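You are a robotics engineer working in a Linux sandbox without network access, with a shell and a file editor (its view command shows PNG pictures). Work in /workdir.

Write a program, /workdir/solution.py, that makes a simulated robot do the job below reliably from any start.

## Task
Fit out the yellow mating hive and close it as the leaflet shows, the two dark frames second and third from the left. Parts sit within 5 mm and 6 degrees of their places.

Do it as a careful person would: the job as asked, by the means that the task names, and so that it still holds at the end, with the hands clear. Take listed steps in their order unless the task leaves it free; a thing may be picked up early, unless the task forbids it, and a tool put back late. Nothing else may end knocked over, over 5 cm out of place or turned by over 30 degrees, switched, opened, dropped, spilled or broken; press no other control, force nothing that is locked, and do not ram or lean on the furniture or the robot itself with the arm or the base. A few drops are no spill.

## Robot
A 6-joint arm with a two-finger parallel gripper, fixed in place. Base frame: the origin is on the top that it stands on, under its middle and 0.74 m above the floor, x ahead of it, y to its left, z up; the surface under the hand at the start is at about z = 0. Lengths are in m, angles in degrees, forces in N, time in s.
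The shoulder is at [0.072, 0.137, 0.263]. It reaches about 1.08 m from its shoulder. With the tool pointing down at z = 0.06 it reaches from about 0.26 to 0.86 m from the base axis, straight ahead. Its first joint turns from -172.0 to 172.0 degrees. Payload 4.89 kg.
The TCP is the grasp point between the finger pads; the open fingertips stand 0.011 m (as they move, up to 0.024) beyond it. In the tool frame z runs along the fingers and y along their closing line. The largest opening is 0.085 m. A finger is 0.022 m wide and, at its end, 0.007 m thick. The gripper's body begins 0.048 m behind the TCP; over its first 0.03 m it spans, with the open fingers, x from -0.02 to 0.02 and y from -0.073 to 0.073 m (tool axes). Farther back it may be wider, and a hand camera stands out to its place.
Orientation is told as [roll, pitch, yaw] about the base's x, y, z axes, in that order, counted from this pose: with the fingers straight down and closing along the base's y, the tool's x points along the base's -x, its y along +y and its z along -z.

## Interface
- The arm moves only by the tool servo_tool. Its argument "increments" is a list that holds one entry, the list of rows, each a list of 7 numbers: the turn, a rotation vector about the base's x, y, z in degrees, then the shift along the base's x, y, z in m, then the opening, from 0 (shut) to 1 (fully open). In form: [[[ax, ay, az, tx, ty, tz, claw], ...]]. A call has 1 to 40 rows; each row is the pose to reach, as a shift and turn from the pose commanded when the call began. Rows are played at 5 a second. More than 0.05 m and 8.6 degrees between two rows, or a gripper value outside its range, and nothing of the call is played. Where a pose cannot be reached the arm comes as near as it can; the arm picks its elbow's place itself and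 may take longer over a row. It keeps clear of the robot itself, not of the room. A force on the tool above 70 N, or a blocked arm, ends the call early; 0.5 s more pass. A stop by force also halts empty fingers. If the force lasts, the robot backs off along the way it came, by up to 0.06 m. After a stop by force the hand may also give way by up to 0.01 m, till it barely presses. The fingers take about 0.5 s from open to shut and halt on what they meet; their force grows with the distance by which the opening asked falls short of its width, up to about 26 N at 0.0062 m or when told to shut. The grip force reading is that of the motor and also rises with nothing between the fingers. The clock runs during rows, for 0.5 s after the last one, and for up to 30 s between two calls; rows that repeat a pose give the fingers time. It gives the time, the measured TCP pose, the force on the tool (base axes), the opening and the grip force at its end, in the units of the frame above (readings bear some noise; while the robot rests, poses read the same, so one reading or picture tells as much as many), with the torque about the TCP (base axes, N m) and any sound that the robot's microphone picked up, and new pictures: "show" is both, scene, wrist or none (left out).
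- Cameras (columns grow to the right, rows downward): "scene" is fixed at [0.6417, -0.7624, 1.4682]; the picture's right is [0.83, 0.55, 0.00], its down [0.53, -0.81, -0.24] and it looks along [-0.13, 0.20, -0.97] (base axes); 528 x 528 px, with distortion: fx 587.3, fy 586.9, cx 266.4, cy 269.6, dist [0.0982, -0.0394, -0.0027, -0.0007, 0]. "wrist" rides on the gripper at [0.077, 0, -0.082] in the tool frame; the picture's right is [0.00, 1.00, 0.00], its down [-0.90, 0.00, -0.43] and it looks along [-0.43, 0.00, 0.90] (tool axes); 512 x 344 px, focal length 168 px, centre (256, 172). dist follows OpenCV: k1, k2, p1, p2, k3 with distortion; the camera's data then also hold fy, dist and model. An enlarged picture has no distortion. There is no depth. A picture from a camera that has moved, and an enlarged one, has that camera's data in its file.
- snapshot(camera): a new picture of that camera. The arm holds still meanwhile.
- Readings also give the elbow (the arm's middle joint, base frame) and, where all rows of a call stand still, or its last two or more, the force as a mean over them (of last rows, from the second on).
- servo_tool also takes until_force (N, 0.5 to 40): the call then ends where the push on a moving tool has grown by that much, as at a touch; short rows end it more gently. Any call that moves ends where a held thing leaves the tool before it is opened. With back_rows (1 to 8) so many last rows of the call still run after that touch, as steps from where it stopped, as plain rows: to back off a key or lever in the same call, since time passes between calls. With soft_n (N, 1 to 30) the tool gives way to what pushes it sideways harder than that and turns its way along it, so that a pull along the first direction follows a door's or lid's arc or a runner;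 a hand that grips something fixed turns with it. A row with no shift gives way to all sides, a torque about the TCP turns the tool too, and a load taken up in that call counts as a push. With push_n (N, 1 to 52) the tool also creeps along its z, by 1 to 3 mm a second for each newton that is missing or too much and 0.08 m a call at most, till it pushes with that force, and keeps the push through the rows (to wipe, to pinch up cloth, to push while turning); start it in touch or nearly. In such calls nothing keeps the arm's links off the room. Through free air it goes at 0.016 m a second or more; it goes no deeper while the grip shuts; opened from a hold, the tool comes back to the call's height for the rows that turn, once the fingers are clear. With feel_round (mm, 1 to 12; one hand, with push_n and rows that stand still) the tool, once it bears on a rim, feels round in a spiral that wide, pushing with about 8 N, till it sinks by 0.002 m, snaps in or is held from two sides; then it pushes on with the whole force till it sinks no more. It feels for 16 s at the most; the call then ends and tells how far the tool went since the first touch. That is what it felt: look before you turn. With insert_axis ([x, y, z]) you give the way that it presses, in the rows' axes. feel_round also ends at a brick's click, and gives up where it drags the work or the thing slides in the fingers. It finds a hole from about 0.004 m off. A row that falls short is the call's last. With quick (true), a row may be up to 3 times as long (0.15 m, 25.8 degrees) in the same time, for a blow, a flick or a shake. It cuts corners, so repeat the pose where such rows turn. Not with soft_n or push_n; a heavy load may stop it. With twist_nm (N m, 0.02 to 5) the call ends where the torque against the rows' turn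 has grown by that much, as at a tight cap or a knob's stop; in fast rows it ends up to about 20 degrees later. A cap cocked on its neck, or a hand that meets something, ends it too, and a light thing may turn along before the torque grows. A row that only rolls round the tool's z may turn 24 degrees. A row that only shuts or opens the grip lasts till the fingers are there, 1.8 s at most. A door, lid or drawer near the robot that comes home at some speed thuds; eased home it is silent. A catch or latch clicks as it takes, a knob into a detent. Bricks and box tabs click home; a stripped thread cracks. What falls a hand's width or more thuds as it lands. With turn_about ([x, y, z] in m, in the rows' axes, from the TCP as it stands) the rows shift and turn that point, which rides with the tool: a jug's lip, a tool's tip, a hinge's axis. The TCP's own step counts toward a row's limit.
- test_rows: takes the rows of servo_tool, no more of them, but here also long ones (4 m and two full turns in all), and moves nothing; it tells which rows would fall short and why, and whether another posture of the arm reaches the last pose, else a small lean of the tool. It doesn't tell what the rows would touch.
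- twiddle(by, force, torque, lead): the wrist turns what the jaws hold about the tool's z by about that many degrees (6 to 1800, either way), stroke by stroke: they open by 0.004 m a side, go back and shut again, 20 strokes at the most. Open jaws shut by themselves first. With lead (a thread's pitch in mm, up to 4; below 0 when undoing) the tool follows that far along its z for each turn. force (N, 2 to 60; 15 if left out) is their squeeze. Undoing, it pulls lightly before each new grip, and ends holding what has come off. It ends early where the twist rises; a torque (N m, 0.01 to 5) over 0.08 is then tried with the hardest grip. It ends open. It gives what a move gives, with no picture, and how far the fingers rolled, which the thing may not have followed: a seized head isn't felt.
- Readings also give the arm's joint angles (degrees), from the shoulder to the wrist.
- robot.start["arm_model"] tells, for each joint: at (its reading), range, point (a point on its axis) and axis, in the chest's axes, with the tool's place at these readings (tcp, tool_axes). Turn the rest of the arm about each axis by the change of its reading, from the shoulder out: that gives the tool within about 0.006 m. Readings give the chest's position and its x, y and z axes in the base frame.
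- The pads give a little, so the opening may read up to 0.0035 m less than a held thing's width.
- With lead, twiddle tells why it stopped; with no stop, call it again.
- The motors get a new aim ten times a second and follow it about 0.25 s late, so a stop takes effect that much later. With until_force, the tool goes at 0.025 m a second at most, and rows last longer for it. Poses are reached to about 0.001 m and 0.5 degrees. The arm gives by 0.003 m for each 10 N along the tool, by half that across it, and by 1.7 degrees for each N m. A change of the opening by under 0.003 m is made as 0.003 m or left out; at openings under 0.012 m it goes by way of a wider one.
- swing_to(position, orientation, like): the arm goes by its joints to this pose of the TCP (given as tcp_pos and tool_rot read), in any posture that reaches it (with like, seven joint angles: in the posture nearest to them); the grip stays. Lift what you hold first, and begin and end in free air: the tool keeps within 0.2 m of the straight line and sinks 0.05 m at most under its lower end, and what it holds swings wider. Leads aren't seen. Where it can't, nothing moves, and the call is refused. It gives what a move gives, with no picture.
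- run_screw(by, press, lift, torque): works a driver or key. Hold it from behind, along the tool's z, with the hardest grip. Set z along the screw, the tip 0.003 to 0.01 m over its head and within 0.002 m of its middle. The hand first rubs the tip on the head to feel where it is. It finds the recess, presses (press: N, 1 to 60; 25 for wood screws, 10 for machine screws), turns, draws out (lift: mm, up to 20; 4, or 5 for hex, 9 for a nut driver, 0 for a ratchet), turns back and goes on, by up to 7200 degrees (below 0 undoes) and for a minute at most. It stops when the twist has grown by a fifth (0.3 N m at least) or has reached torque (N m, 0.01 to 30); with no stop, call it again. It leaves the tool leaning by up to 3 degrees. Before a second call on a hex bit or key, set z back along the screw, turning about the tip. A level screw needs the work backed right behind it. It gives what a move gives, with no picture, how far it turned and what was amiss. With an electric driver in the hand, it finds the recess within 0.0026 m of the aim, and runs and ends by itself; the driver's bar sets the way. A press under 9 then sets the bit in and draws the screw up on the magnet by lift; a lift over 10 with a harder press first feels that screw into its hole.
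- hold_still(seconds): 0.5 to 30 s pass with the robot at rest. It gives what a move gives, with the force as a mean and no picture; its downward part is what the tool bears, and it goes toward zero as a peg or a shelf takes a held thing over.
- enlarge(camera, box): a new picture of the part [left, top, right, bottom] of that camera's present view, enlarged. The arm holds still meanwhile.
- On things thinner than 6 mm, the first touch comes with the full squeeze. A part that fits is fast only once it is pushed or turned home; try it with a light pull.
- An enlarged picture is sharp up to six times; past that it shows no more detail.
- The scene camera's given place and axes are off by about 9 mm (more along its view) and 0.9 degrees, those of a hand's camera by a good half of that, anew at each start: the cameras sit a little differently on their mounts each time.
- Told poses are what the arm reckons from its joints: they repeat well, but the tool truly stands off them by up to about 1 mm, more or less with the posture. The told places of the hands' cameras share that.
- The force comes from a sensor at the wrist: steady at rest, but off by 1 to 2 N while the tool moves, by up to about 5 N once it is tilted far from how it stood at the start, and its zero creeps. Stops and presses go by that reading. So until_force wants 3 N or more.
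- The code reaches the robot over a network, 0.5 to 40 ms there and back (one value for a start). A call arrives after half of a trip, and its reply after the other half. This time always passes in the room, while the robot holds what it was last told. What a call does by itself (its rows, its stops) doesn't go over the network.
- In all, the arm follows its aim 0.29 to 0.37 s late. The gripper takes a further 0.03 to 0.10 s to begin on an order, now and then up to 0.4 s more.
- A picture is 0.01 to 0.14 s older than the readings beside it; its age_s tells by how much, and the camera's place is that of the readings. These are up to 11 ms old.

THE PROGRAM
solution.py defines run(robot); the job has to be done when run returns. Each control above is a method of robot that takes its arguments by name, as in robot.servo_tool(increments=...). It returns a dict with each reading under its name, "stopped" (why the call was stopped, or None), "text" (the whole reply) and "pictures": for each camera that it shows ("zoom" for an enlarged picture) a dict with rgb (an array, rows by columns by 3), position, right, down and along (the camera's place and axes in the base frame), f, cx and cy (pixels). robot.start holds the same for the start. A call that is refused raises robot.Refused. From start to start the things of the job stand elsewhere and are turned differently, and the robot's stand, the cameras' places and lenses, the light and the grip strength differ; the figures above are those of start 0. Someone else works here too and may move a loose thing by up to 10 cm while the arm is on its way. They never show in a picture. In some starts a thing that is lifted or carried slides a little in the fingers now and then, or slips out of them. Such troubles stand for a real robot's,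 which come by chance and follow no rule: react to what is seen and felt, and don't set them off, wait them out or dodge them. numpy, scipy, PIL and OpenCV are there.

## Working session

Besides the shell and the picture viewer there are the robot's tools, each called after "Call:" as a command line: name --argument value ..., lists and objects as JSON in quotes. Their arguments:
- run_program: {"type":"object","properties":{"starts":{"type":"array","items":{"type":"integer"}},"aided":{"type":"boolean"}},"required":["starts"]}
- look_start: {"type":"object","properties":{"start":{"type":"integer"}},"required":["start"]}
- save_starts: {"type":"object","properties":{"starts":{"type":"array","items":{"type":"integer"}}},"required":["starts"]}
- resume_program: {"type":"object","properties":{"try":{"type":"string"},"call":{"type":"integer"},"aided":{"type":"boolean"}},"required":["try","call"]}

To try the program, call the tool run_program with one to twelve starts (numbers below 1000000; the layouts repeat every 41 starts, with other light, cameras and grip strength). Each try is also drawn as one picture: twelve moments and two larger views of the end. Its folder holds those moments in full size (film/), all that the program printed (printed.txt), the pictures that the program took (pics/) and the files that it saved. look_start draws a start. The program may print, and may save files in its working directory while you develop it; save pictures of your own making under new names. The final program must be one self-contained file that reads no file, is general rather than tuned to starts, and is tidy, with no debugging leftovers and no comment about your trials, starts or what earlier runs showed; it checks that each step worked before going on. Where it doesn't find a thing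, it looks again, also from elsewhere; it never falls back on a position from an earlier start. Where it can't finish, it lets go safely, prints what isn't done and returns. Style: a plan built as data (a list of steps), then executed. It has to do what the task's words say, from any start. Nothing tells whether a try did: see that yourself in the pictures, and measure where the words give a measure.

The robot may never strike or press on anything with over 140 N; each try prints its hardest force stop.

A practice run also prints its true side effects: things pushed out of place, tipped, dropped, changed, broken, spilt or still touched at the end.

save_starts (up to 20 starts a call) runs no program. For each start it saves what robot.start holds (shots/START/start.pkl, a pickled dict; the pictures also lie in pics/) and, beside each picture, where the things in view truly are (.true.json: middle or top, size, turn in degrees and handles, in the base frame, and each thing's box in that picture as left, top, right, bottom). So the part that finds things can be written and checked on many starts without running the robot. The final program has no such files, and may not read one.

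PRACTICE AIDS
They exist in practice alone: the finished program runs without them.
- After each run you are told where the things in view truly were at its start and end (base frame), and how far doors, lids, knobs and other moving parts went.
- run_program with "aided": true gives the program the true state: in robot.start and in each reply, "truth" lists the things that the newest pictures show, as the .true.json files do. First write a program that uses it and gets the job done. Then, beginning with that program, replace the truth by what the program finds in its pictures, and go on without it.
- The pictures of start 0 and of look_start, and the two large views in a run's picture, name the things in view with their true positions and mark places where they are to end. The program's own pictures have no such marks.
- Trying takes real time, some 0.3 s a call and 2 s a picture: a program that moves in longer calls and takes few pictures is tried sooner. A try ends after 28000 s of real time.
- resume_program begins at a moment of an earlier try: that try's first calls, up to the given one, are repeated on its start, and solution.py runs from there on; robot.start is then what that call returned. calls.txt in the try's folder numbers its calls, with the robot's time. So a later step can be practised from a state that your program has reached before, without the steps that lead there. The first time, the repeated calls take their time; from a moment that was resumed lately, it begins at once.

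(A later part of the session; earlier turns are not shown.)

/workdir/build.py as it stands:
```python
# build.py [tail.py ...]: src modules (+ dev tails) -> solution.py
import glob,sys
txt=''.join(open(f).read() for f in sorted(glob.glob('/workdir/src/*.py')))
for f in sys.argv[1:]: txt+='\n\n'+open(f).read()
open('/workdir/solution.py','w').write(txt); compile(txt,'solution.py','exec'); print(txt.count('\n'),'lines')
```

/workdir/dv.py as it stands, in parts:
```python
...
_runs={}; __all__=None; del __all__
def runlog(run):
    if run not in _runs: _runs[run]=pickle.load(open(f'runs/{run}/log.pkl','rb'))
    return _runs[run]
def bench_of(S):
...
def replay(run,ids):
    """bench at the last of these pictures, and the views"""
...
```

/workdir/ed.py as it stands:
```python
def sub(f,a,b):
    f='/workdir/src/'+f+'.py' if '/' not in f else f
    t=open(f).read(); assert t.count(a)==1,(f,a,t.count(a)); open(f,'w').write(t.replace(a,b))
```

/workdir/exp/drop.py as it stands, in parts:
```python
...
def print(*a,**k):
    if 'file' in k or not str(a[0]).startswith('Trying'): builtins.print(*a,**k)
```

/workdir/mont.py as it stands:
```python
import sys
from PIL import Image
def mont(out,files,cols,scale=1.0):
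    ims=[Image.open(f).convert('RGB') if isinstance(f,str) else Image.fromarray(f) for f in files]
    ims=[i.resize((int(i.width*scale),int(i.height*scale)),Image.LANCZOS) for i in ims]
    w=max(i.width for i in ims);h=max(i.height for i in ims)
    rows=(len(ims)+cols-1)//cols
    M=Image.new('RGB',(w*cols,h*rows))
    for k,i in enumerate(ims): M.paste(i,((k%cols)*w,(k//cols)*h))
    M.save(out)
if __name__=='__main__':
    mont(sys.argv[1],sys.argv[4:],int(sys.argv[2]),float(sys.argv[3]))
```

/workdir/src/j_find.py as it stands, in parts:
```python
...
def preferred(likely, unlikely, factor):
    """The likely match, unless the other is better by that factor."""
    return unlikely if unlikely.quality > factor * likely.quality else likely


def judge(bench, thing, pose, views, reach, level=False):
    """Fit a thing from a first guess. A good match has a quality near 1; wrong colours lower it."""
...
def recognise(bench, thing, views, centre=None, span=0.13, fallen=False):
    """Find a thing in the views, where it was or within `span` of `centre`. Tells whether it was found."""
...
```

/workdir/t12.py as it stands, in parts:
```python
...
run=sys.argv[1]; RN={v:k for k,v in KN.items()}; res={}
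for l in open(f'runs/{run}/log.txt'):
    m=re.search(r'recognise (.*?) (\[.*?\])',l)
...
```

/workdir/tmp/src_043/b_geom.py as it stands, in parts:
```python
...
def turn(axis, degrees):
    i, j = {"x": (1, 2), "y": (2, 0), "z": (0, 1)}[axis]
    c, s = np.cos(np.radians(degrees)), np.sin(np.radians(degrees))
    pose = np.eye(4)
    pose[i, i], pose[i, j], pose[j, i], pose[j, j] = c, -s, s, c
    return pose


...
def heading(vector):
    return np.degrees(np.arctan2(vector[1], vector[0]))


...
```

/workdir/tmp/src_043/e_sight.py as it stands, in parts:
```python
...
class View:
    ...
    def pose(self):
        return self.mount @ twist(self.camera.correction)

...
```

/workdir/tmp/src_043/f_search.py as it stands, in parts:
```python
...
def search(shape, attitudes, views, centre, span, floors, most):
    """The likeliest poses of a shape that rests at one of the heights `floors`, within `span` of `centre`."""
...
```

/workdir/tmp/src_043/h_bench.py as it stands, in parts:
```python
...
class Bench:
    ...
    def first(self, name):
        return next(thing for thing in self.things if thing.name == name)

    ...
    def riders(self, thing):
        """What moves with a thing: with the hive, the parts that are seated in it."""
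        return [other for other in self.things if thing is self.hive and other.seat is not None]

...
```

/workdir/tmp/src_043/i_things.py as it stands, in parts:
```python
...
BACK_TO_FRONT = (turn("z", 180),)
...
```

```bash
cd /workdir && cat src/i_things.py src/e_sight.py
```

```text
# ---------------------------------------------------------------- the things, and where to hold them

Grip = namedtuple("Grip", "pose width cost")
LEANS = (0, -12, 12, -22, 22, -32, 32)
ALL_ROUND = tuple(range(-180, 180, 15))


def grips(point, across, width, depths, leans=LEANS, cost=0.0, slant=0):
    """Grips that close along the heading `across`, with the fingertips `depths` past the point (mm).

    The tool leans about its closing line; the first of the depths costs least.
    """
    frame = shift(*np.multiply(point, MM)) @ turn("z", across - 90) @ turn("x", slant) @ DOWN
    return [Grip(frame @ turn("y", lean) @ shift(z=depth * MM - fingertip(width * MM)) @ turn("z", side), width * MM,
                 cost + 0.6 * rank)
            for (rank, depth), lean, side in itertools.product(enumerate(depths), leans, (0, 180))]


def rescue_grips(points, axis, width, depths):
    """Grips from all round that close along an axis, for a part that has fallen over."""
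    return [grip for point in points
            for grip in grips(point, 90 * (axis != "x"), width, depths, ALL_ROUND, 1.5, 90 * (axis == "z"))]


def round_grips(top, width, depths):
    return ([grip for across in range(0, 180, 15) for grip in grips((0, 0, top), across, width, depths)]
            + rescue_grips([(0, 0, top - 7), (0, 0, top - 12)], "x", width, (6, 1)))


def frame_grips(top, bar, body):
    """Grips on the top bar, best where the camera sees the frame's foot; if it lies flat, on the rim or a lug."""
    on_bar = [grip._replace(cost=grip.cost + (grip.pose[2, 0] > -0.15)) for y in (0, -25, 25)
              for grip in grips((0, y, top), 0, bar, (11, 8, 6), cost=abs(y) / 20)]
    on_rim = (rescue_grips([(0, y, top - 6) for y in (-50, 0, 50)], "x", bar, (6,))
              + rescue_grips([(0, -44, 40), (0, 44, 40), (0, -44, 4), (0, 0, 4), (0, 44, 4)], "x", body, (6,)))
    on_lug = [grip._replace(pose=shift(z=(top - 6) * MM) @ turn("y", side) @ grip.pose)
              for side in (-90, 90) for y in (-63, 63)
              for grip in grips((0, y, bar / 2), 0, 12, (bar - 3, bar - 6), (0, -15, 15, -30, 30), cost=1.0)]
    return on_bar + on_rim + on_lug


def turns_about(point, *turns):
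    centre = shift(*np.multiply(point, MM))
    return tuple(centre @ one @ inverse(centre) for one in turns)


CROWN_GRIPS = (grips((2, 0, 22), 90, 16, (12, 10, 8), LEANS + (-42, 42))
               + grips((10, 0, 22), 0, 60, (12, 10, 8), LEANS + (-42, 42), cost=1.0))
SLIDE_GRIPS = (grips((0, -18, 43), 0, 15, (6, 3), range(-100, 101, 10))
               + [grip for z in (40, 47, 28) for grip in grips((0, -2.4, z), 0, 50, (7, 4), ALL_ROUND, cost=0.5)]
               + rescue_grips([(x, -2.4, z) for x in (-20, 20) for z in (8, 44)], "y", 4.8, (5,))
               + rescue_grips([(x, -2.4, 25) for x in (-17, 17)], "z", 50, (5,)))
FEEDER_GRIPS = (grips((0, 0, 96), 90, 10, (22, 14)) + rescue_grips([(0, 0, 82)], "y", 10, (10, 4))
                + rescue_grips([(0, y, 45) for y in (-35, 0, 35)], "x", 41, (10,)))
CANDY_GRIPS = grips((0, 0, 89.7), 0, 28.4, (9, 7)) + [
    grip for axis, width in (("x", 28.4), ("y", 33.4))
    for grip in rescue_grips([(0, 0, z) for z in (80, 68, 45, 22, 10)], axis, width, (5, 0))]
CAGE_GRIPS = round_grips(58, 22, (11, 9)) + rescue_grips([(0, 0, 10), (0, 0, 26)], "x", 12, (4,))
UPRIGHT, ON_SIDE, ON_FACE = (np.eye(4),), (turn("y", 90),), (turn("x", 90),)
BACK_TO_FRONT = (turn("z", 180),)
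FRAME_MIRRORS, EXCLUDER_MIRRORS = (turns_about((0, 0, z), *(turn("x", 90 * k) for k in (1, 2, 3))) for z in (44, 47))
SLIDE_MIRRORS = turns_about((0, -2.4, 25), *(turn("y", 90 * k) @ turn("z", 180 * (k // 4)) for k in range(1, 8)))
CANDY_FLIP, = turns_about((0, 0, 44.85), turn("x", 180))
HIVE_LIFT = 0.001
FURNISHINGS = ("hive", "basin", "leaflet", "parts board", "frame rack")
TAKERS = ("feeder", "crown board")
HANGING = ("excluder", "pale frame", "dark frame")

# turns: in how many positions about its upright axis it is alike; plain: the quality of a good match;
# near: the thing it is first looked for by; floor: the height it is likely to rest at;
# mirrors: turns that it looks much the same after; lying: how it can be laid down; attitudes: how it may be found.
Kind = namedtuple("Kind", "shape count turns plain near floor grips mirrors lying attitudes",
                  defaults=((), (), UPRIGHT, UPRIGHT))
KINDS = {
    "hive": Kind(HIVE, 1, 1, 0.36, None, HIVE_LIFT, (), BACK_TO_FRONT),
    "leaflet": Kind(LEAFLET, 1, 1, 0.48, None, 0.0, grips((0, 54.7, 264.6), 90, 3.3, (30,), (0, -20, 20), slant=-30),
                    BACK_TO_FRONT),
    "basin": Kind(BASIN, 1, 2, 0.35, None, 0.0),
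    "roof": Kind(ROOF, 1, 2, 0.6, None, 0.008, grips((0, 0, 62), 90, 18, (13, 11, 9))),
    "crown board": Kind(CROWN, 1, 1, 0.55, None, 0.008, CROWN_GRIPS, BACK_TO_FRONT),
    "parts board": Kind(TRAY, 1, 1, 0.45, "crown board", 0.0, (), BACK_TO_FRONT),
    "feeder": Kind(FEEDER, 1, 2, 0.58, "parts board", 0.008, FEEDER_GRIPS, (), ON_SIDE),
    "candy block": Kind(CANDY, 2, 2, 0.62, "parts board", 0.006, CANDY_GRIPS, (turn("z", 90),), ON_SIDE + ON_FACE),
    "queen cage": Kind(CAGE, 1, 12, 0.54, "parts board", 0.006, CAGE_GRIPS,
                       turns_about((0, 0, 29), turn("x", 180)), ON_FACE),
    "entrance slide": Kind(SLIDE, 1, 1, 0.6, "parts board", 0.006, SLIDE_GRIPS, SLIDE_MIRRORS,
                           (turn("x", 56), turn("x", -90)), tuple(turn("x", tilt) for tilt in (0, 30, 55, -90, 180))),
    "cork": Kind(CORK, 1, 12, 0.6, "parts board", 0.006, round_grips(21, 32, (12, 10, 7)),
                 turns_about((0, 0, 13.5), turn("x", 180)), ON_FACE),
    "excluder": Kind(EXCLUDER, 1, 2, 0.52, "roof", 0.010, frame_grips(94, 12, 3), EXCLUDER_MIRRORS, ON_SIDE),
    "frame rack": Kind(RACK, 1, 1, 0.35, "excluder", 0.0),
    "pale frame": Kind(PALE_FRAME, 3, 2, 0.44, "frame rack", 0.016, frame_grips(88, 16, 12), FRAME_MIRRORS, ON_SIDE),
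    "dark frame": Kind(DARK_FRAME, 2, 2, 0.32, "frame rack", 0.016, frame_grips(88, 16, 12), FRAME_MIRRORS, ON_SIDE),
}


class Thing:
    """One thing on the table. Its pose is None while it is not found; once seated it rides with the hive."""

    def __init__(self, name):
        self.name, self.kind, self.shape = name, KINDS[name], KINDS[name].shape
        self.looks, self.tried_grips = self.shape, []
        self.pose = self.home = self.seat = self.spot = self.doubted = None

    @property
    def middle(self):
        return apply(self.pose, self.shape.middle)

    def corners(self, margin=0.0):
        """The corners of a box round the thing."""
        return apply(self.pose, list(itertools.product(*zip(self.shape.low - margin, self.shape.high + margin))))

    def levelled(self, pose):
        """The pose set upright, about the top bar if it hangs by one."""
        hinge = self.shape.cores[0] if self.name in HANGING else self.shape.middle
        return shift(*apply(pose, hinge)) @ turn("z", heading(pose[:3, 0])) @ shift(*-hinge)

    def twins(self, pose):
        return [pose @ turn("z", 360 * k / self.kind.turns) for k in range(self.kind.turns)]

    def error(self, pose):
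        """How far it is from a pose: a distance and an angle."""
        turned = min(np.linalg.norm(rotation_between(self.pose, twin)) for twin in self.twins(pose))
        angle = angle_between(self.pose[:3, 2], pose[:3, 2]) if self.kind.turns > 2 else turned
        return np.linalg.norm(self.middle - apply(pose, self.shape.middle)), angle

    def is_at(self, pose, tolerance):
        """Whether it is within so many mm and degrees of a pose."""
        distance, angle = self.error(pose)
        return distance < tolerance * MM and angle < tolerance


# ---------------------------------------------------------------- matching solids to pictures

class Camera:
    """What is learnt about the wrist camera: how it sits on its mount, and its colour cast."""

    AS_MOUNTED = np.diag(np.array([6 * MM] * 3 + [0.008] * 3) ** -2.0)

    def __init__(self, picture):
        self.size, self.focal = np.array(picture["rgb"].shape[1::-1]), picture["f"]
        self.correction, self.certainty, self.palette = np.zeros(6), self.AS_MOUNTED, None

    def balance(self, views):
        """Learn the colour cast from the table top in these views."""
        ground = np.array([(r * np.cos(a), r * np.sin(a), 0) for r in np.arange(0.3, 0.95, 0.015)
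                           for a in np.radians(np.arange(-80, 30, 1.5))])
        samples = [view.sample(view.project(ground)[None], 1)[0, view.frames(view.project(ground))] for view in views]
        self.palette = make_palette(white_balance(np.vstack(samples)))

    def chances(self, rgb, colours):
        """The chance that each pixel shows the colour of that number."""
        code = np.clip(rgb, 0, 255).astype(np.int32) >> 2
        return self.palette[code[..., 0] << 12 | code[..., 1] << 6 | code[..., 2], colours]


class View:
    """A picture, with the place it was taken from and the hand (and its load) in the foreground."""

    def __init__(self, picture, camera, foreground):
        self.camera, self.foreground, self.rgb = camera, foreground, picture["rgb"]
        self.focal, self.centre = picture["f"], np.array([picture["cx"], picture["cy"]]) - 0.5
        self.size = np.array(self.rgb.shape[1::-1])
        self.mount = shift(*picture["position"])
        axes = np.column_stack([picture[axis] for axis in ("right", "down", "along")])
        self.mount[:3, :3] = Rotation.from_matrix(axes).as_matrix()
        self.blurs = {}

    @property
    def pose(self):
        return self.mount @ twist(self.camera.correction)

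    def in_front_of(self, shape):
        return [body for body in self.foreground if body[0] is not shape]

    def project(self, points):
        local = apply(inverse(self.pose), points)
        return self.centre + self.focal * local[..., :2] / np.maximum(local[..., 2:], 1e-4)

    def frames(self, pixels, margin=3):
        return ((pixels > margin) & (pixels < self.size - 1 - margin)).all(-1)

    def render(self, bodies, block):
        """For square blocks of pixels: the range to the nearest of the (shape, pose) bodies, and its colour."""
        pixels = np.stack(np.meshgrid(*(np.arange(0, size, block) + (block - 1) / 2 for size in self.size)), axis=-1)
        rays = unit(np.insert((pixels - self.centre) / self.focal, 2, 1, axis=-1))
        ranges, colours = np.full(rays.shape[:2], np.inf), np.zeros(rays.shape[:2], int)
        for shape, pose in bodies:
            eye = inverse(pose) @ self.pose
            for ray_row, range_row, colour_row in zip(rays, ranges, colours):
                reach, face = shape.cast(eye[:3, 3], ray_row @ eye[:3, :3].T)
                nearer = reach < range_row
                range_row[nearer], colour_row[nearer] = reach[nearer], shape.colours[face[nearer]]
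        return ranges, colours

    @cached_property
    def free_range(self):
        """For blocks of 8 by 8 pixels: how far the view is free of the foreground."""
        return minimum_filter(self.render(self.foreground, 8)[0], 3)

    def repainted(self, rgb):
        view = copy.copy(self)
        view.rgb, view.blurs = rgb, {}
        return view

    def without(self, bodies):
        """The view with all painted over that looks as these bodies should."""
        colours = self.render(bodies, 4)[1]
        alike = self.camera.chances(cv2.resize(self.rgb, colours.shape[::-1], interpolation=cv2.INTER_AREA), colours)
        explained = cv2.resize(cv2.blur(alike, (3, 3)), tuple(self.size)) > 0.55
        return self.repainted(np.where(explained[..., None], BLANK, self.rgb))

    def shows(self, points, pixels):
        blocks = pixels.clip(0, self.size - 1).astype(int) // 8
        ranges = np.linalg.norm(points - self.mount[:3, 3], axis=-1)
        return self.frames(pixels) & (ranges < self.free_range[blocks[..., 1], blocks[..., 0]])

    def sample(self, pixels, blur):
        blur = round(max(blur, 0.6), 1)
        if blur not in self.blurs:
            self.blurs[blur] = cv2.GaussianBlur(self.rgb.astype(np.float32), (0, 0), blur)
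        return cv2.remap(self.blurs[blur], pixels.astype(np.float32), None, cv2.INTER_CUBIC,
                         borderMode=cv2.BORDER_REPLICATE)


def unhidden(points, origin, bodies):
    """Which of the points show from `origin` past the (shape, pose) bodies."""
    free = np.ones(len(points), bool)
    ranges = np.linalg.norm(points - origin, axis=1)
    rays = unit(points - origin)
    for shape, pose in bodies:
        middle = apply(pose, shape.middle) - origin
        near = free & (np.linalg.norm(np.cross(rays, middle), axis=1) < shape.radius)
        if near.any():
            free[near] = shape.cast(apply(inverse(pose), origin), rays[near] @ pose[:3, :3])[0] > ranges[near] - MM
    return free


def visible_edges(view, shape, pose, others):
    origin = view.pose[:3, 3]
    pixel = np.linalg.norm(apply(pose, shape.middle) - origin) / view.focal
    points, across, colours = shape.outline(apply(inverse(pose), origin), max(4 * pixel, shape.radius / 40))
    keep = view.frames(view.project(apply(pose, points)))
    keep[keep] = unhidden(apply(pose, points[keep]), origin, view.in_front_of(shape) + others)
    return points[keep], across[keep], colours[keep]


def seek_edges(view, pixels, normals, colours, width):
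    """Along each normal: how far off an edge between the expected colours lies, how sure that is, and how well lit."""
    step = max(0.5, width / 4)
    offsets = step * np.arange(-14, 15)
    lines = pixels[:, None] + offsets[:, None] * normals[:, None]
    aside = 1.5 * step * normals[:, None, ::-1] * [1, -1]
    profile = sum(view.sample(lines + k * aside, 0.7 * step) for k in (-1, 0, 1)) / 3
    slope = np.linalg.norm(profile[:, 2:] - profile[:, :-2], axis=2)
    before, here, after = slope[:, 2:-4], slope[:, 3:-3], slope[:, 4:-2]
    at = offsets[4:-4] + step * np.clip(0.5 * (before - after) / np.minimum(before - 2 * here + after, -1e-6), -1, 1)
    strength = np.where((here > before) & (here >= after), here ** 2 / (here ** 2 + 7 ** 2), 0)
    reach = int(np.clip(round(2 / step), 2, 4))
    agreement = 1.0
    for side, seen in enumerate((profile[:, 4 - reach:25 - reach], profile[:, 4 + reach:25 + reach])):
        beyond = colours[:, [side]] < 0
        chance = view.camera.chances(seen, np.where(beyond, colours[:, [1 - side]], colours[:, [side]]))
        agreement = agreement * np.where(beyond, 1 - 0.75 * chance, 0.05 + 0.95 * chance)
    weights = strength * agreement * np.exp(-0.5 * (at / width) ** 2)
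    light = np.clip((profile[:, 14 - reach:15 + reach].max((1, 2)) - 45) / 70, 0.08, 1)
    return (weights * at).sum(1) / (weights.sum(1) + 1e-9), weights.max(1), light


Match = namedtuple("Match", "pose quality")


def fit(shape, pose, views, leeway, reach, others=(), pivot=None, calibrate=False):
    """Move the shape till its edges lie on those in the views.

    `leeway` is how far it may be off, in three shifts (mm) and three turns along and about the axes
    of `pivot`; `reach` is how far edges are first looked for. With `calibrate`, the camera's mount
    is fitted too.
    """
    camera, others = views[0].camera, list(others)
    pivot = shift(*apply(pose, shape.middle)) if pivot is None else pivot
    axes, hinge = pivot[:3, :3], apply(inverse(pose), pivot[:3, 3])
    prior = block_diag(np.diag(np.multiply(leeway, [MM] * 3 + [np.radians(1)] * 3) ** -2.0),
                       camera.certainty * (1 if calibrate else 1e10))
    moved = np.zeros(12)
    widths = list(np.geomspace(reach, 0.4 * MM, 2 + int(2.5 * np.log(reach / (0.4 * MM))))) + [0.4 * MM]
    for round_, width in enumerate([reach] + widths):
        if round_ % 3 == 0:
            edges = [visible_edges(view, shape, pose, others) for view in views]
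        middle = apply(pose, hinge)
        normal, pull, scores = prior.copy(), -prior @ moved, [np.zeros((0, 2))]
        for view, (points, across, colours) in zip(views, edges):
            if len(points) < 4:
                continue
            points, across = apply(pose, points), across @ pose[:3, :3].T
            eye = view.pose
            pixel = np.linalg.norm(points - eye[:3, 3], axis=1).mean() / view.focal
            pixels = view.project(points)
            motion = (view.project(points + 1e-5 * across) - pixels) / 1e-5
            tangent = view.project(points + 1e-5 * np.cross(across, unit(points - eye[:3, 3]))) - pixels
            normals = unit(tangent[:, ::-1] * [1, -1])
            gain = (motion * normals).sum(1)
            normals, gain = normals * np.sign(gain)[:, None], np.abs(gain)
            offsets, sure, light = seek_edges(view, pixels, normals, colours, max(width / pixel, 1.2))
            rows = np.hstack([across @ axes, np.cross(points - middle, across) @ axes,
                              -across @ eye[:3, :3], -np.cross(points - eye[:3, 3], across) @ eye[:3, :3]])
            noise = (0.6 * pixel) ** 2 + (0.3 * MM) ** 2 + (0.5 * width) ** 2
            weights = sure / (sure + 0.2) * min(1, 60 / len(points)) / noise
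            normal += rows.T @ (rows * weights[:, None])
            pull += rows.T @ (weights * offsets / gain)
            scores.append(np.column_stack([sure * light, light])[colours[:, 0] != colours[:, 1]])
        step = np.linalg.solve(normal, pull)
        moved += step
        pose = shift(*middle) @ twist(np.concatenate([axes @ step[:3], axes @ step[3:6]])) @ shift(*-middle) @ pose
        if calibrate:
            camera.correction = camera.correction + step[6:]
            camera.certainty = np.linalg.inv(np.linalg.inv(normal)[6:, 6:])
    found, expected = np.vstack(scores).sum(0)
    return Match(pose, found / (expected + 5))
```

```bash
cd /workdir && sed -n 58,120p dv.py; cat lib.py; ls -d runs/*/log.pkl | wc -l; ls -d runs/*/log.pkl | sed 's/runs.//;s/.log.pkl//' | tr '\n' ' '; nproc; cat src/f_search.py
```

```text
    return b
_runs={}; __all__=None; del __all__
def runlog(run):
    if run not in _runs: _runs[run]=pickle.load(open(f'runs/{run}/log.pkl','rb'))
    return _runs[run]
def bench_of(S):
    class Rb: start=dict(pictures=dict(wrist=dict(rgb=np.zeros((344,512,3)),f=S['focal'])),grip_width=S['width'],tcp_pos=[0,0,0],tool_rot=[0,0,0],**{'joint angles':np.insert(S['joints'],2,0)})
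    b=Bench(Rb()); b.arm.pose=S['tool']; b.arm.opening=S['opening']
    for n,p,s in S['things']:
        t=[t for t in b.things if t.name==n and not hasattr(t,'_set')][0]; t._set=1; t.pose,t.seat=p,s
    b.hive.looks=joined([(HIVE,np.eye(4))]+[(t.shape,t.seat) for t in b.things if t.seat is not None])
    b.camera.correction=S['corr'].copy()
    for t,h in zip(b.things,S.get('homes',[])): t.home=h
    for i,st in zip(S.get('called',[]),[s for s in PLAN if s[1].__name__=='install']): b.things[i].spot=Spot(b.first(st[3]),*st[4:]); b.called.append(b.things[i])
    if S['gains'] is not None: b.camera.palette=make_palette(S['gains'])
    b.load=None if S['load'] is None else b.things[S['load']]; b.load_pose,b.load_width=S['load_pose'],S['load_width']; b.leaflet_home=S['home']
    return b
def replay(run,ids):
    """bench at the last of these pictures, and the views"""
    L=runlog(run)[0]; b=bench_of(L[ids[-1]]['state']); V=[]
    for i in ids:
        l=L[i]; S=l['state']; fg=[(hand(S['opening'] if S['load'] is None else max(S['width'],0)),S['tool'])]
        if S['load'] is not None: fg.append((KINDS[S['things'][S['load']][0]].shape,S['tool']@S['load_pose']))
        m=l['mount']; v=View(dict(rgb=cv2.imdecode(l['png'],1),f=l['f'],cx=l['centre'][0]+.5,cy=l['centre'][1]+.5,position=m[:3,3],right=m[:3,0],down=m[:3,1],along=m[:3,2]),b.camera,fg+[(STAND,np.eye(4)),(UPPER_LIMB,arm_frames(S['joints'])[1])])
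        v.truth=l['truth']; v.id=i; V.append(v)
    return b,V
def sheet(ims,cols=3,out='tmp/a.png'):
    ims=list(ims); ims+=[np.zeros_like(ims[0])]*(-len(ims)%cols)
    cv2.imwrite(out,np.vstack([np.hstack(ims[i:i+cols]) for i in range(0,len(ims),cols)])[:,:,::-1])
import os
# dev: load src modules into the caller's namespace
import glob,os
def load(g,upto='z'):
    for f in sorted(glob.glob('/workdir/'+os.environ.get('SRC','src')+'/*.py')):
        if os.path.basename(f)[0]<=upto: exec(compile(open(f).read(),f,'exec'),g)
96
007_start0 007_start1 007_start11 007_start15 007_start18 007_start22 007_start25 007_start3 007_start5 007_start9 008_start9 010_start18 011_start0 011_start1 011_start10 011_start13 011_start15 011_start18 011_start20 011_start24 020_start1 020_start18 020_start3 020_start5 021_start10 021_start11 021_start4 021_start6 021_start7 021_start9 023_start0 023_start17 023_start18 023_start20 023_start21 023_start22 028_start0 028_start23 028_start24 028_start25 028_start5 028_start8 029_start24 030_start0 031_start24 031_start26 031_start54 031_start55 031_start56 035_start1 035_start2 035_start26 035_start3 035_start53 035_start57 035_start60 035_start61 036_start92 037_start86 037_start88 037_start89 037_start91 037_start93 037_start99 038_start100 038_start103 038_start104 038_start87 038_start90 038_start93 039_start123 039_start136 039_start137 039_start138 039_start146 039_start147 040_start123 040_start127 040_start133 040_start140 040_start146 040_start148 041_start123 041_start127 041_start133 041_start140 041_start146 041_start148 042_start123 042_start127 042_start133 042_start140 042_start146 042_start148 054_start13 054_start94 2


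# ---------------------------------------------------------------- searching the table top

def resting(shape, attitude):
    """The pose of a shape in that attitude, with its middle over the origin and its foot at z = 0."""
    middle = apply(attitude, shape.middle)
    return shift(-middle[0], -middle[1], -lowest(shape, attitude)) @ attitude


def template(shape, pose, cell):
    """Weighted points that should show a colour, and points round the outline that should not."""
    count = int(shape.radius / cell) + 3
    grid = np.mgrid[-count:count + 1, -count:count + 1, 2:3].reshape(3, -1).T * [cell, cell, shape.radius]
    eyes = [shift(*apply(pose, shape.middle)) @ turn("z", azimuth) @ turn("x", lean)
            for azimuth, lean in [(0, 0)] + [(azimuth, 30) for azimuth in range(0, 360, 60)]]
    surface = []
    for eye in eyes:
        local = inverse(pose) @ eye
        reach, face = shape.cast(apply(local, grid), np.tile(-local[:3, 2], (len(grid), 1)))
        hit = np.isfinite(reach)
        points = apply(eye, grid[hit]) - reach[hit, None] * eye[:3, 2]
        surface.append(np.column_stack([points, shape.colours[face[hit]]]))
    top, around = surface[0], apply(eyes[0], grid)[:, :2]
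    apart = np.linalg.norm(around[:, None] - top[:, :2], axis=2)
    ring = (apart.min(1) > 1.2 * cell) & (apart.min(1) < 2.6 * cell)
    outside = np.column_stack([around[ring], top[apart[ring].argmin(1), 2:]])
    inside = top[apart[ring].min(0) < 3.7 * cell]
    groups = [np.random.default_rng(0).permutation(group)[:120] for group in (np.vstack(surface), inside, outside)]
    weights = [np.full(len(group), weight / len(group)) for group, weight in zip(groups, (0.5, 0.5, -0.7))]
    return np.vstack(groups)[:, :3], np.vstack(groups)[:, 3].astype(int), np.concatenate(weights)


def colour_slice(views, xs, ys, height, colour):
    """The chance of a colour at each point of a level plane, as a mean over the views."""
    plane = np.stack(np.broadcast_arrays(xs[:, None], ys, height), axis=-1)
    total, count = 0.0, 0.8
    for view in views:
        pixels = view.project(plane).clip(-9, 9999)
        shows = view.shows(plane, pixels)
        total, count = total + shows * view.camera.chances(view.sample(pixels, 0.7), colour), count + shows
    return (total / count).astype(np.float32)


def search(shape, attitudes, views, centre, span, floors, most):
    """The likeliest poses of a shape that rests at one of the heights `floors`, within `span` of `centre`."""
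    cell = np.clip(shape.radius / 13, 0.0025, 0.012)
    inner, margin = int(span / cell), int(shape.radius / cell) + 5
    xs, ys = (middle + cell * np.arange(-inner - margin, inner + margin + 1) for middle in centre[:2])
    plane = lru_cache(None)(lambda level, colour: colour_slice(views, xs, ys, floors[0] + level * 2 * cell, colour))
    layer = lru_cache(32)(lambda level, colour, weight: np.float32(weight) * plane(level, colour))
    stances = [resting(shape, attitude) for attitude in attitudes]
    templates = [(pose, *template(shape, pose, cell)) for pose in stances]
    found = []
    for (pose, points, colours, weights), floor in itertools.product(templates, floors):
        levels = np.round((points[:, 2] + floor - floors[0]) / (2 * cell))
        layers = list(map(layer, levels, colours, weights))
        yaws = np.arange(0, 360, 8)
        scores = np.zeros((len(yaws), 2 * inner + 1, 2 * inner + 1), np.float32)
        for score, yaw in zip(scores, yaws):
            cells = np.round(apply(turn("z", yaw), points)[:, :2] / cell).astype(int) + margin
            for image, (i, j) in zip(layers, cells):
                score += image[i:i + 2 * inner + 1, j:j + 2 * inner + 1]
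        highest = maximum_filter(scores, (7, 9, 9), mode=("wrap", "nearest", "nearest"))
        found += [(scores[k, i, j], shift(xs[i + margin], ys[j + margin], floor) @ turn("z", yaws[k]) @ pose)
                  for k, i, j in np.argwhere((scores == highest) & (scores > 0.06))]
    poses = []
    for _, pose in sorted(found, key=lambda item: -item[0]):
        if len(poses) < most and all(misfit(shape, pose, other) > 1.7 * cell for other in poses):
            poses.append(pose)
    return poses


def misfit(shape, pose, other):
    """How far the shape in one pose sticks out of itself in the other; none for a turn that it is alike in."""
    return shape.distance(apply(inverse(other) @ pose, shape.corners)).max()


def cover(shape, pose, views, others=()):
    """How far the surface of a shape has its own colours in the views, from 0 to 1."""
    chances = [np.zeros(3)]
    for view in views:
        eye = view.pose[:3, 3]
        aims = np.random.default_rng(0).uniform(shape.low, shape.high, (150, 3))
        rays = unit(aims - apply(inverse(pose), eye))
        reach, face = shape.cast(apply(inverse(pose), eye), rays)
        hit = np.isfinite(reach)
        points, colours = eye + reach[hit, None] * rays[hit] @ pose[:3, :3].T, shape.colours[face[hit]]
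        keep = view.frames(view.project(points)) & unhidden(points, eye, view.in_front_of(shape) + list(others))
        if keep.any():
            chances.append(view.camera.chances(view.sample(view.project(points[keep])[None], 0.7)[0], colours[keep]))
    return np.concatenate(chances).mean()
```

```bash
cd /workdir && for f in runs/0[2-5]*/log.txt; do grep -H "recognise \(crown board\|hive\|entrance slide\|leaflet\) .*dyaw -\?1[0-9][0-9]" $f | head -2 | cut -c1-190; done | head -50
```

```text
runs/020_start18/log.txt:  17    28   165  recognise entrance slide [0, 1, 2, 3, 4, 5, 6, 7] True q [1.17 1.24 1.23 1.23] [773 304 40] err[-13.5 10.5 25.6] dyaw 176.6 tilt 55.3/54.0 22s
runs/020_start18/log.txt:  49   132   282  recognise entrance slide [16, 17, 18] True q [1.00] [775 302 34] err[-10.8 8.5 20.0] dyaw 179.6 tilt 53.3/54.0 0s
runs/021_start10/log.txt:  17    24   161  recognise entrance slide [0, 1, 2, 3, 4, 5, 6, 7] True q [0.76 0.83 0.82 0.80] [878 229 18] err[9.6 7.5 -14.2] dyaw 105.8 tilt 25.1/3.0 28s
runs/021_start9/log.txt:  17    23   164  recognise entrance slide [0, 1, 2, 3, 4, 5, 6, 7] True q [1.17 1.23 1.22 1.21] [800 137 31] err[-12.1 8.7 16.9] dyaw -177.2 tilt 55.5/54.0 29s
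runs/022_start12/log.txt:  17    22   116  recognise entrance slide [0, 1, 2, 3, 4, 5, 6, 7] True q [1.12 1.15 1.14 1.13] [824 177 27] err[-2.7 9.3 13.3] dyaw -173.1 tilt 55.0/54.0 16s
runs/022_start13/log.txt:  17    27   107  recognise entrance slide [0, 1, 2, 3, 4, 5, 6, 7] True q [0.98 1.04 1.02 1.01] [861 282 13] err[0.5 -1.5 -0.9] dyaw 179.1 tilt 122.0/54.0 26s
runs/022_start13/log.txt:  70   186   258  recognise entrance slide [26, 27, 28] True q [0.01 1.10 1.10 1.09] [556 -71 -10] err[-0.4 -0.6 -23.8] dyaw 179.7 tilt 95.9/90.0 4s
runs/022_start14/log.txt:  17    27   114  recognise entrance slide [0, 1, 2, 3, 4, 5, 6, 7] True q [1.05 1.09 1.05 1.05] [828 328 27] err[9.7 7.9 12.6] dyaw 172.4 tilt 168.9/54.0 27s
runs/022_start15/log.txt:  70   190   258  recognise entrance slide [26, 27, 28] False q [0.00] [682 -92 31] err[-1128.9 -13.0 757.0] dyaw 150.7 tilt 0.3/90.0 1s
runs/022_start19/log.txt: 165   458   752  recognise entrance slide [63, 64, 65] True q [1.19 1.19 1.04 1.00] [625 -134 39] err[-8.6 9.6 18.6] dyaw 179.8 tilt 52.2/54.0 1s
runs/022_start19/log.txt: 659  1997  3158  recognise entrance slide [257, 258, 259] True q [0.40 0.57 0.57 0.54] [625 -135 38] err[-11.4 9.1 17.8] dyaw -177.7 tilt 50.2/54.0 5s
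runs/023_start18/log.txt:  17    27   148  recognise entrance slide [0, 1, 2, 3, 4, 5, 6, 7] True q [1.14 1.23 1.23 1.22] [773 304 39] err[-12.9 9.6 24.7] dyaw 178.2 tilt 54.9/54.0 25s
runs/028_start0/log.txt:  17    28   180  recognise entrance slide [0, 1, 2, 3, 4, 5, 6, 7] True q [1.15 1.15 1.14 1.14] [846 -463 34] err[-12.6 16.9 20.4] dyaw -173.5 tilt 38.1/54.0 15s
runs/031_start53/log.txt:  17    27   170  recognise entrance slide [0, 1, 2, 3, 4, 5, 6, 7] True q [1.14 1.17 1.17 1.15] [825 177 23] err[-2.1 8.6 9.0] dyaw -174.6 tilt 57.4/54.0 28s
runs/031_start56/log.txt:  17    28   174  recognise entrance slide [0, 1, 2, 3, 4, 5, 6, 7] True q [0.84 1.20 1.17 1.16] [801 413 19] err[6.8 -2.2 9.5] dyaw 170.7 tilt 69.3/65.0 29s
runs/035_start1/log.txt:  22    29   178  recognise entrance slide [0, 1, 2, 3, 4, 5, 6, 7] True q [1.11 1.18 1.15 1.14] [864 205 17] err[-0.0 2.2 -0.5] dyaw 179.4 tilt 121.3/59.0 20s
runs/035_start53/log.txt:  17    27   172  recognise entrance slide [0, 1, 2, 3, 4, 5, 6, 7] True q [1.23 1.29 1.26 1.25] [825 177 24] err[-1.7 9.0 9.7] dyaw -174.7 tilt 57.7/54.0 18s
runs/036_start91/log.txt:  17    22   589  recognise entrance slide [0, 1, 2, 3, 4, 5, 6, 7] True q [1.25 1.32 1.32 1.29] [806 136 24] err[-5.6 7.8 9.6] dyaw -176.4 tilt 54.1/54.0 348s
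runs/037_start91/log.txt:  17    22   255  recognise entrance slide [0, 1, 2, 3, 4, 5, 6, 7] True q [1.28 1.34 1.32 1.32] [804 137 27] err[-8.5 8.9 12.6] dyaw -174.6 tilt 52.4/54.0 14s
runs/039_start123/log.txt:  17    29   262  recognise entrance slide [0, 1, 2, 3, 4, 5, 6, 7] True q [1.08 1.15 1.13 1.12] [851 -467 33] err[-8.2 13.3 19.2] dyaw 179.9 tilt 48.0/54.0 21s
runs/039_start147/log.txt:  17    29   275  recognise entrance slide [0, 1, 2, 3, 4, 5, 6, 7] True q [0.91 0.91 0.91 0.90] [851 279 35] err[-3.6 -2.4 3.5] dyaw 152.6 tilt 99.2/3.0 33s
runs/041_start140/log.txt:  17    27   199  recognise entrance slide [0, 1, 2, 3, 4, 5, 6, 7] True q [1.20 1.22 1.20 1.20] [695 202 15] err[-0.2 0.5 0.6] dyaw -179.5 tilt 126.8/54.0 22s
runs/042_start146/log.txt:  17    26   216  recognise entrance slide [0, 1, 2, 3, 4, 5, 6, 7] True q [0.98 1.08 1.06 1.06] [883 218 34] err[-2.8 -3.1 8.7] dyaw 173.2 tilt 151.3/29.0 10s
runs/054_start13/log.txt:  37    84   175  recognise crown board [0, 1, 2, 3, 4, 5, 6, 7] True q [0.81 0.82 0.77 0.76] [998 199 21] err[-0.5 0.4 1.6] dyaw 179.9 tilt 0.0/0.0 3s
runs/054_start13/log.txt:  37    84   216  recognise entrance slide [0, 1, 2, 3, 4, 5, 6, 7] True q [0.70 0.74 0.69 0.68] [858 282 15] err[-1.8 -0.7 0.6] dyaw -176.5 tilt 120.8/54.0 16s
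```

```bash
cd /workdir && cat > t81.py <<'EOF'
from dv import *
import dv
runs=sorted(f.split('/')[1] for f in glob.glob('runs/0[345]*/log.pkl'))[int(sys.argv[1])::2]
for run in runs:
    try: txt=open(f'runs/{run}/log.txt').read()
    except Exception: continue
    for name in ('crown board','hive','leaflet'):
        out=[]
        for m in list(re.finditer(r'recognise %s \[([\d, ]+)\] True'%name,txt))[:4 if name[0]=='c' else 2]:
            ids=eval('['+m[1]+']')
            try: L=runlog(run)[0]; b,V=replay(run,ids)
            except Exception as e: continue
            later=L[min(ids[-1]+1,len(L)-1)]['state']
            b2=bench_of(later); b.camera.correction=b2.camera.correction; b.camera.palette=b2.camera.palette
            t=b.first(name); t.pose=b2.first(name).pose
            if t.pose is None or b.camera.palette is None or t.seat is not None: continue
            tr=V[-1].truth.get(name)
            p=t.pose
            if tr and abs((heading(p[:3,0])-tr[0]['yaw']+180)%360-180)>90 and name!='leaflet': p=p@turn('z',180)
            q=[judge(b,t,p@k,V,0.005).quality for k in (np.eye(4),turn('z',180))]
            out.append('%d:%.2f/%.2f'%(len(ids),*q))
        print(run,name,*out,flush=True)
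    dv._runs.clear()
EOF
(python t81.py 0 > tmp/o0.txt 2>&1 & python t81.py 1 > tmp/o1.txt 2>&1; wait); cat tmp/o0.txt tmp/o1.txt | sort | grep crown; cat tmp/o0.txt tmp/o1.txt | sort | grep -v crown | awk '{printf "%s %s %s %s | ", substr($1,5),substr($2,1,1),$3,$4} NR%4==0{print ""}'
```

```text
Still running in the background as job /tmp/bash_jobs.1000/368c5129ec7c (pid 7700).
```

```bash
cat /tmp/bash_jobs.1000/368c5129ec7c/stdout
```

```text
030_start0 crown board
031_start24 crown board 8:1.01/0.71 3:1.15/0.88 2:1.22/1.04 1:1.12/0.85
031_start26 crown board 8:0.98/0.66 3:1.13/0.89 2:1.14/0.93 1:1.18/0.97
031_start54 crown board 8:1.02/0.70 3:1.25/0.92 2:1.25/1.04 1:1.30/1.03
031_start55 crown board 8:0.94/0.65 3:1.23/0.91 2:1.17/1.01 1:1.27/0.99
031_start56 crown board 8:0.95/0.73 3:1.07/0.84 2:1.01/0.86 1:1.16/0.93
035_start1 crown board 8:0.90/0.65 3:1.12/0.83 2:1.22/1.04 1:1.23/0.97
035_start2 crown board 8:0.89/0.65 3:1.13/0.85 2:1.13/0.95 1:1.17/0.95
035_start26 crown board 8:1.05/0.67 3:1.22/0.88 2:1.14/0.97 1:1.16/0.91
035_start3 crown board 8:1.02/0.68 3:1.15/0.86 3:1.15/0.91 2:1.17/0.97
035_start53 crown board 8:1.00/0.64 3:1.23/0.91 2:1.24/1.06 1:1.16/0.92
035_start57 crown board 8:1.06/0.69 3:1.13/0.87 2:1.16/0.99 1:1.22/0.98
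035_start60 crown board 8:1.17/0.69 3:1.22/0.92 2:1.19/1.01 1:1.27/1.04
035_start61 crown board 8:0.71/0.51 3:1.02/0.74 2:1.17/1.00 1:1.13/0.96
036_start92 crown board 8:1.11/0.74 3:1.13/0.86 2:1.22/1.02 1:1.12/0.91
037_start86 crown board 8:1.03/0.69 3:1.10/0.86 2:1.15/0.97 1:1.19/0.94
037_start88 crown board 8:1.04/0.77 3:1.16/0.91 2:1.10/0.96 1:1.18/0.98
037_start89 crown board 8:0.93/0.65 3:1.11/0.86 2:1.03/0.88 1:1.18/0.95
037_start91 crown board 8:0.98/0.68 3:1.16/0.89 2:1.28/1.11 1:1.22/0.98
037_start93 crown board 8:0.72/0.52 3:1.00/0.76 2:1.06/0.90 1:1.11/0.91
037_start99 crown board 8:0.84/0.58 3:1.04/0.80 2:1.08/0.91 1:1.21/0.97
038_start100 crown board 8:0.89/0.66 3:1.08/0.83 2:1.17/0.99 1:1.21/0.98
038_start103 crown board 8:0.89/0.63 3:1.10/0.87 2:1.22/1.05 1:1.19/0.97
038_start104 crown board 8:0.99/0.71 3:1.09/0.85 2:1.11/0.93 1:1.21/0.97
038_start87 crown board 8:1.03/0.66 3:1.21/0.92 2:1.13/0.94 1:1.20/0.95
038_start90 crown board 8:0.80/0.55 3:1.11/0.86 2:1.04/0.87 1:1.17/0.94
038_start93 crown board 8:0.72/0.53 3:0.93/0.72 2:1.13/0.97 1:1.11/0.92
039_start123 crown board 8:1.04/0.74 3:1.18/0.86 2:1.24/1.06 1:1.13/0.91
039_start136 crown board 8:1.34/0.87 3:1.25/0.96 2:1.27/1.04 1:1.22/0.98
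039_start137 crown board 8:1.06/0.68 3:1.18/0.89 2:1.10/0.94 1:1.18/0.96
039_start138 crown board 8:1.03/0.66 3:1.18/0.93 2:1.14/0.99 1:1.26/0.99
039_start146 crown board 8:0.97/0.71 3:1.04/0.82
039_start147 crown board 8:1.13/0.74 3:1.19/0.89 2:1.27/1.08 1:1.15/0.90
040_start123 crown board 8:1.06/0.74 3:1.17/0.85
040_start127 crown board 8:0.92/0.65 3:1.05/0.84
040_start133 crown board 8:1.08/0.74 3:1.12/0.83
040_start140 crown board 8:0.97/0.63 3:1.15/0.88
040_start146 crown board 8:0.93/0.69 3:1.07/0.84
040_start148 crown board 8:1.04/0.68 3:1.16/0.90
041_start123 crown board 8:1.07/0.74 3:1.17/0.85
041_start127 crown board 8:0.90/0.66 3:1.07/0.84
041_start133 crown board 8:1.07/0.74 3:1.14/0.84
041_start140 crown board 8:0.96/0.63 3:1.16/0.87
041_start146 crown board 8:0.99/0.72 3:1.05/0.84
041_start148 crown board 8:1.05/0.68 3:1.18/0.91
042_start123 crown board 8:1.05/0.75 3:1.14/0.85
042_start127 crown board 8:0.91/0.66 3:1.06/0.84
042_start133 crown board 8:1.06/0.75 3:1.14/0.85
042_start140 crown board 8:0.95/0.63 3:1.17/0.89
042_start146 crown board 8:0.99/0.71 3:1.06/0.83
042_start148 crown board 8:1.03/0.68 3:1.18/0.90
054_start13 crown board 8:0.75/0.81 3:1.15/0.88 2:1.17/1.00 1:1.10/0.91
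054_start94 crown board 8:0.91/0.79 3:1.15/0.91 2:1.20/1.04 1:1.12/0.93
start0 h 2:1.51/1.11 2:1.77/1.15 | start0 l   | start24 h 8:1.45/1.06 4:1.39/0.93 | start24 l 8:1.18/0.45 2:1.07/0.34 | 
start26 h 8:1.32/0.96 4:1.58/1.03 | start26 l 8:1.36/0.58 2:0.27/0.29 | start54 h 8:1.42/0.93 4:1.61/1.08 | start54 l 8:1.38/0.51 2:1.39/0.49 | 
start55 h 8:1.41/1.16 4:1.53/0.95 | start55 l 8:1.11/0.53 2:0.28/0.24 | start56 h 8:1.38/1.04 4:1.48/0.98 | start56 l 8:1.02/0.57 2:1.13/0.37 | 
start1 h 8:1.32/1.09 4:1.66/1.04 | start1 l 8:1.03/0.50 2:0.27/0.32 | start2 h 8:1.39/0.92 4:1.45/0.94 | start2 l 8:1.24/0.61 2:0.26/0.27 | 
start26 h 8:1.28/0.91 4:1.56/1.00 | start26 l 8:1.31/0.53 2:0.33/0.31 | start3 h 8:1.28/0.76 4:1.59/1.00 | start3 l 8:1.28/0.69 2:0.23/0.26 | 
start53 h 8:1.25/0.98 4:1.47/0.99 | start53 l 8:1.10/0.54 2:1.20/0.29 | start57 h 8:1.33/1.06 4:1.44/0.87 | start57 l 8:1.05/0.48 2:1.23/0.31 | 
start60 h 8:1.42/1.07 4:1.53/0.95 | start60 l 8:1.14/0.48 2:0.25/0.21 | start61 h 8:1.09/0.81 4:1.41/0.93 | start61 l 8:1.07/0.47 2:0.19/0.19 | 
start92 h 8:1.31/0.88 4:1.47/0.90 | start92 l 8:1.16/0.43 2:0.21/0.23 | start86 h 8:1.29/0.76 4:1.63/1.08 | start86 l 8:1.20/0.54 2:0.31/0.23 | 
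start88 h 8:1.24/0.86 4:1.35/0.85 | start88 l 8:0.98/0.56 2:1.02/0.38 | start89 h 8:1.28/0.82 4:1.46/0.95 | start89 l 8:1.10/0.34 2:0.30/0.22 | 
start91 h 8:1.23/0.89 4:1.53/0.89 | start91 l 8:1.21/0.60 2:0.25/0.17 | start93 h 8:1.11/0.83 4:1.34/0.88 | start93 l 8:1.11/0.54 2:0.15/0.18 | 
start99 h 8:1.07/0.69 4:1.43/0.98 | start99 l 8:1.05/0.51 2:0.13/0.19 | start100 h 8:1.24/1.05 4:1.39/0.88 | start100 l 8:1.10/0.51 2:0.21/0.23 | 
start103 h 8:1.15/0.84 4:1.51/0.95 | start103 l 8:1.26/0.62 2:0.21/0.20 | start104 h 8:1.21/0.87 4:1.59/1.00 | start104 l 8:1.18/0.58 2:0.13/0.17 | 
start87 h 8:1.32/0.94 4:1.65/1.08 | start87 l 8:1.04/0.50 2:0.95/0.50 | start90 h 8:1.12/0.71 4:1.39/0.86 | start90 l 8:1.11/0.56 2:0.18/0.21 | 
start93 h 8:1.11/0.84 4:1.34/0.88 | start93 l 8:1.12/0.53 2:0.14/0.17 | start123 h 8:1.38/0.90 4:1.65/1.03 | start123 l 8:1.10/0.59 2:0.22/0.24 | 
start136 h 8:1.54/1.02 4:1.55/0.98 | start136 l 8:1.20/0.51 2:1.31/0.35 | start137 h 8:1.40/1.10 4:1.40/0.83 | start137 l 8:1.05/0.44 2:0.21/0.19 | 
start138 h 8:1.34/1.08 4:1.43/0.90 | start138 l 8:1.04/0.45 2:1.32/0.25 | start146 h 8:1.36/1.02 4:1.48/1.01 | start146 l 8:1.22/0.56 2:0.23/0.19 | 
start147 h 8:1.32/0.89 4:1.63/1.06 | start147 l 8:0.96/0.52 2:1.01/0.59 | start123 h 8:1.37/0.90 4:1.63/1.02 | start123 l 8:1.13/0.57 2:0.19/0.24 | 
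start127 h 8:1.19/0.70 4:1.46/1.00 | start127 l 8:1.03/0.51 2:0.28/0.19 | start133 h 8:1.37/0.91 4:1.68/1.09 | start133 l 8:1.30/0.52 2:0.25/0.22 | 
start140 h 8:1.12/0.72 4:1.57/1.04 | start140 l 8:1.18/0.57 2:0.21/0.27 | start146 h 8:1.35/1.01 4:1.57/1.02 | start146 l 8:1.25/0.56 2:0.25/0.22 | 
start148 h 8:1.35/1.00 4:1.39/0.87 | start148 l 8:1.17/0.47 2:0.17/0.22 | start123 h 8:1.36/0.90 4:1.64/1.02 | start123 l 8:1.12/0.59 2:0.19/0.24 | 
start127 h 8:1.19/0.72 4:1.48/1.01 | start127 l 8:1.04/0.50 2:0.26/0.19 | start133 h 8:1.38/0.92 4:1.65/1.07 | start133 l 8:1.30/0.52 2:0.25/0.23 | 
start140 h 8:1.09/0.70 4:1.57/1.04 | start140 l 8:1.20/0.59 2:0.22/0.27 | start146 h 8:1.35/1.03 4:1.52/1.00 | start146 l 8:1.22/0.56 2:0.23/0.19 | 
start148 h 8:1.36/1.01 4:1.39/0.86 | start148 l 8:1.17/0.48 2:0.16/0.21 | start123 h 8:1.36/0.92 4:1.63/1.06 | start123 l 8:1.12/0.57 2:0.21/0.24 | 
start127 h 8:1.19/0.72 4:1.43/0.99 | start127 l 8:1.02/0.50 2:0.28/0.18 | start133 h 8:1.33/0.89 4:1.68/1.10 | start133 l 8:1.30/0.48 2:0.24/0.21 | 
start140 h 8:1.11/0.71 4:1.58/1.04 | start140 l 8:1.17/0.60 2:0.23/0.28 | start146 h 8:1.35/1.02 4:1.51/1.03 | start146 l 8:1.22/0.57 2:0.22/0.20 | 
start148 h 8:1.35/1.00 4:1.42/0.87 | start148 l 8:1.18/0.49 2:0.18/0.22 | start13 h 8:1.10/0.80 4:1.33/0.85 | start13 l 8:0.60/0.50 2:0.86/0.42 | 
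start94 h 8:1.05/0.82 4:1.38/0.87 | start94 l 8:1.03/0.52 2:0.92/0.24 | 
```

```bash
cd /workdir && cat > tmp/e84.py <<'EOF'
import sys; sys.path.insert(0,'/workdir')
from ed import sub
sub('j_find', '''def fallen_attitudes(thing):
''', '''def right_way_round(bench, thing, match, views):
    """The match, or the same back to front if the thing looks much alike both ways and the views favour that."""
    if thing.kind.mirrors is not BACK_TO_FRONT or bench.riders(thing):
        return match
    return preferred(match, judge(bench, thing, match.pose @ turn("z", 180), views, 0.005), 1.05)


def fallen_attitudes(thing):
''')
sub('j_find', '''    if match.quality < fair:
        return False
    tilt =''', '''    if match.quality < fair:
        return False
    if not half_hidden:
        match = right_way_round(bench, thing, match, views)
    tilt =''')
sub('l_hands', '''        match = judge(bench, thing, spot.goal, views, 0.004, level=True)
''', '''        match = right_way_round(bench, thing, judge(bench, thing, spot.goal, views, 0.004, level=True), views)
''')
EOF
python tmp/e84.py && python build.py && cat > t82.py <<'EOF'
from dv import *
import dv
def yawerr(t,V):
    tr=V[-1].truth.get(t.name); return (heading(t.pose[:3,0])-tr[0]['yaw']+180)%360-180
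# the try that went wrong: each close look on its own, starting from the wrong direction
for ids in ([18,19,20],[94,95],[96]):
    b,V=replay('054_start13',ids); t=b.first('crown board'); e=yawerr(t,V); recognise(b,t,V); print(ids,round(e),'->',round(yawerr(t,V),1))
# the check after laying it on, in all logged tries: how the laid direction scores against the other
for run in sorted(f.split('/')[1] for f in glob.glob('runs/0[345]*/log.pkl')):
    lines=open(f'runs/{run}/log.txt').read().split('\n')
    k=[i for i,l in enumerate(lines) if 'sits_well crown board' in l]
    if not k: continue
    i=int(re.search(r'pic (\d+)',next(l for l in lines[k[0]::-1] if '  pic ' in l))[1])
    try: b,V=replay(run,[i])
    except Exception as e: continue
    t=b.first('crown board'); m=judge(b,t,t.pose,V,0.004,level=True); f=judge(b,t,m.pose@turn('z',180),V,0.005)
    print(run[4:],'%.2f/%.2f'%(m.quality,f.quality),'FLIP' if right_way_round(b,t,m,V) is not m else '',end=' | ',flush=True)
    dv._runs.clear()
EOF
timeout 560 python t82.py
```

```text
2047 lines
[18, 19, 20] 180 -> -0.4
[94, 95] 180 -> -0.4
[96] 180 -> -0.5
start24 1.08/0.92  | start54 1.13/0.96  | start55 1.21/1.03  | start56 1.09/0.92  | start1 1.06/0.88  | start2 1.23/1.06  | start26 1.06/0.86  | start3 1.12/0.93  | start53 1.14/0.93  | start57 1.14/0.94  | start60 1.20/1.02  | start61 0.95/0.81  | start92 1.09/0.93  | start86 1.18/0.97  | start88 1.20/1.02  | start89 1.19/0.99  | start91 1.15/1.01  | start93 0.94/0.72  | start99 1.13/0.91  | start100 1.09/0.90  | start103 1.06/0.92  | start104 1.11/0.92  | start87 1.14/0.94  | start90 1.03/0.85  | start93 0.92/0.74  | start123 1.17/0.98  | start136 1.19/0.97  | start137 1.07/0.92  | start138 1.17/0.96  | start147 1.11/0.96  | start13 0.94/1.12 FLIP | start94 1.11/0.91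  | 
```

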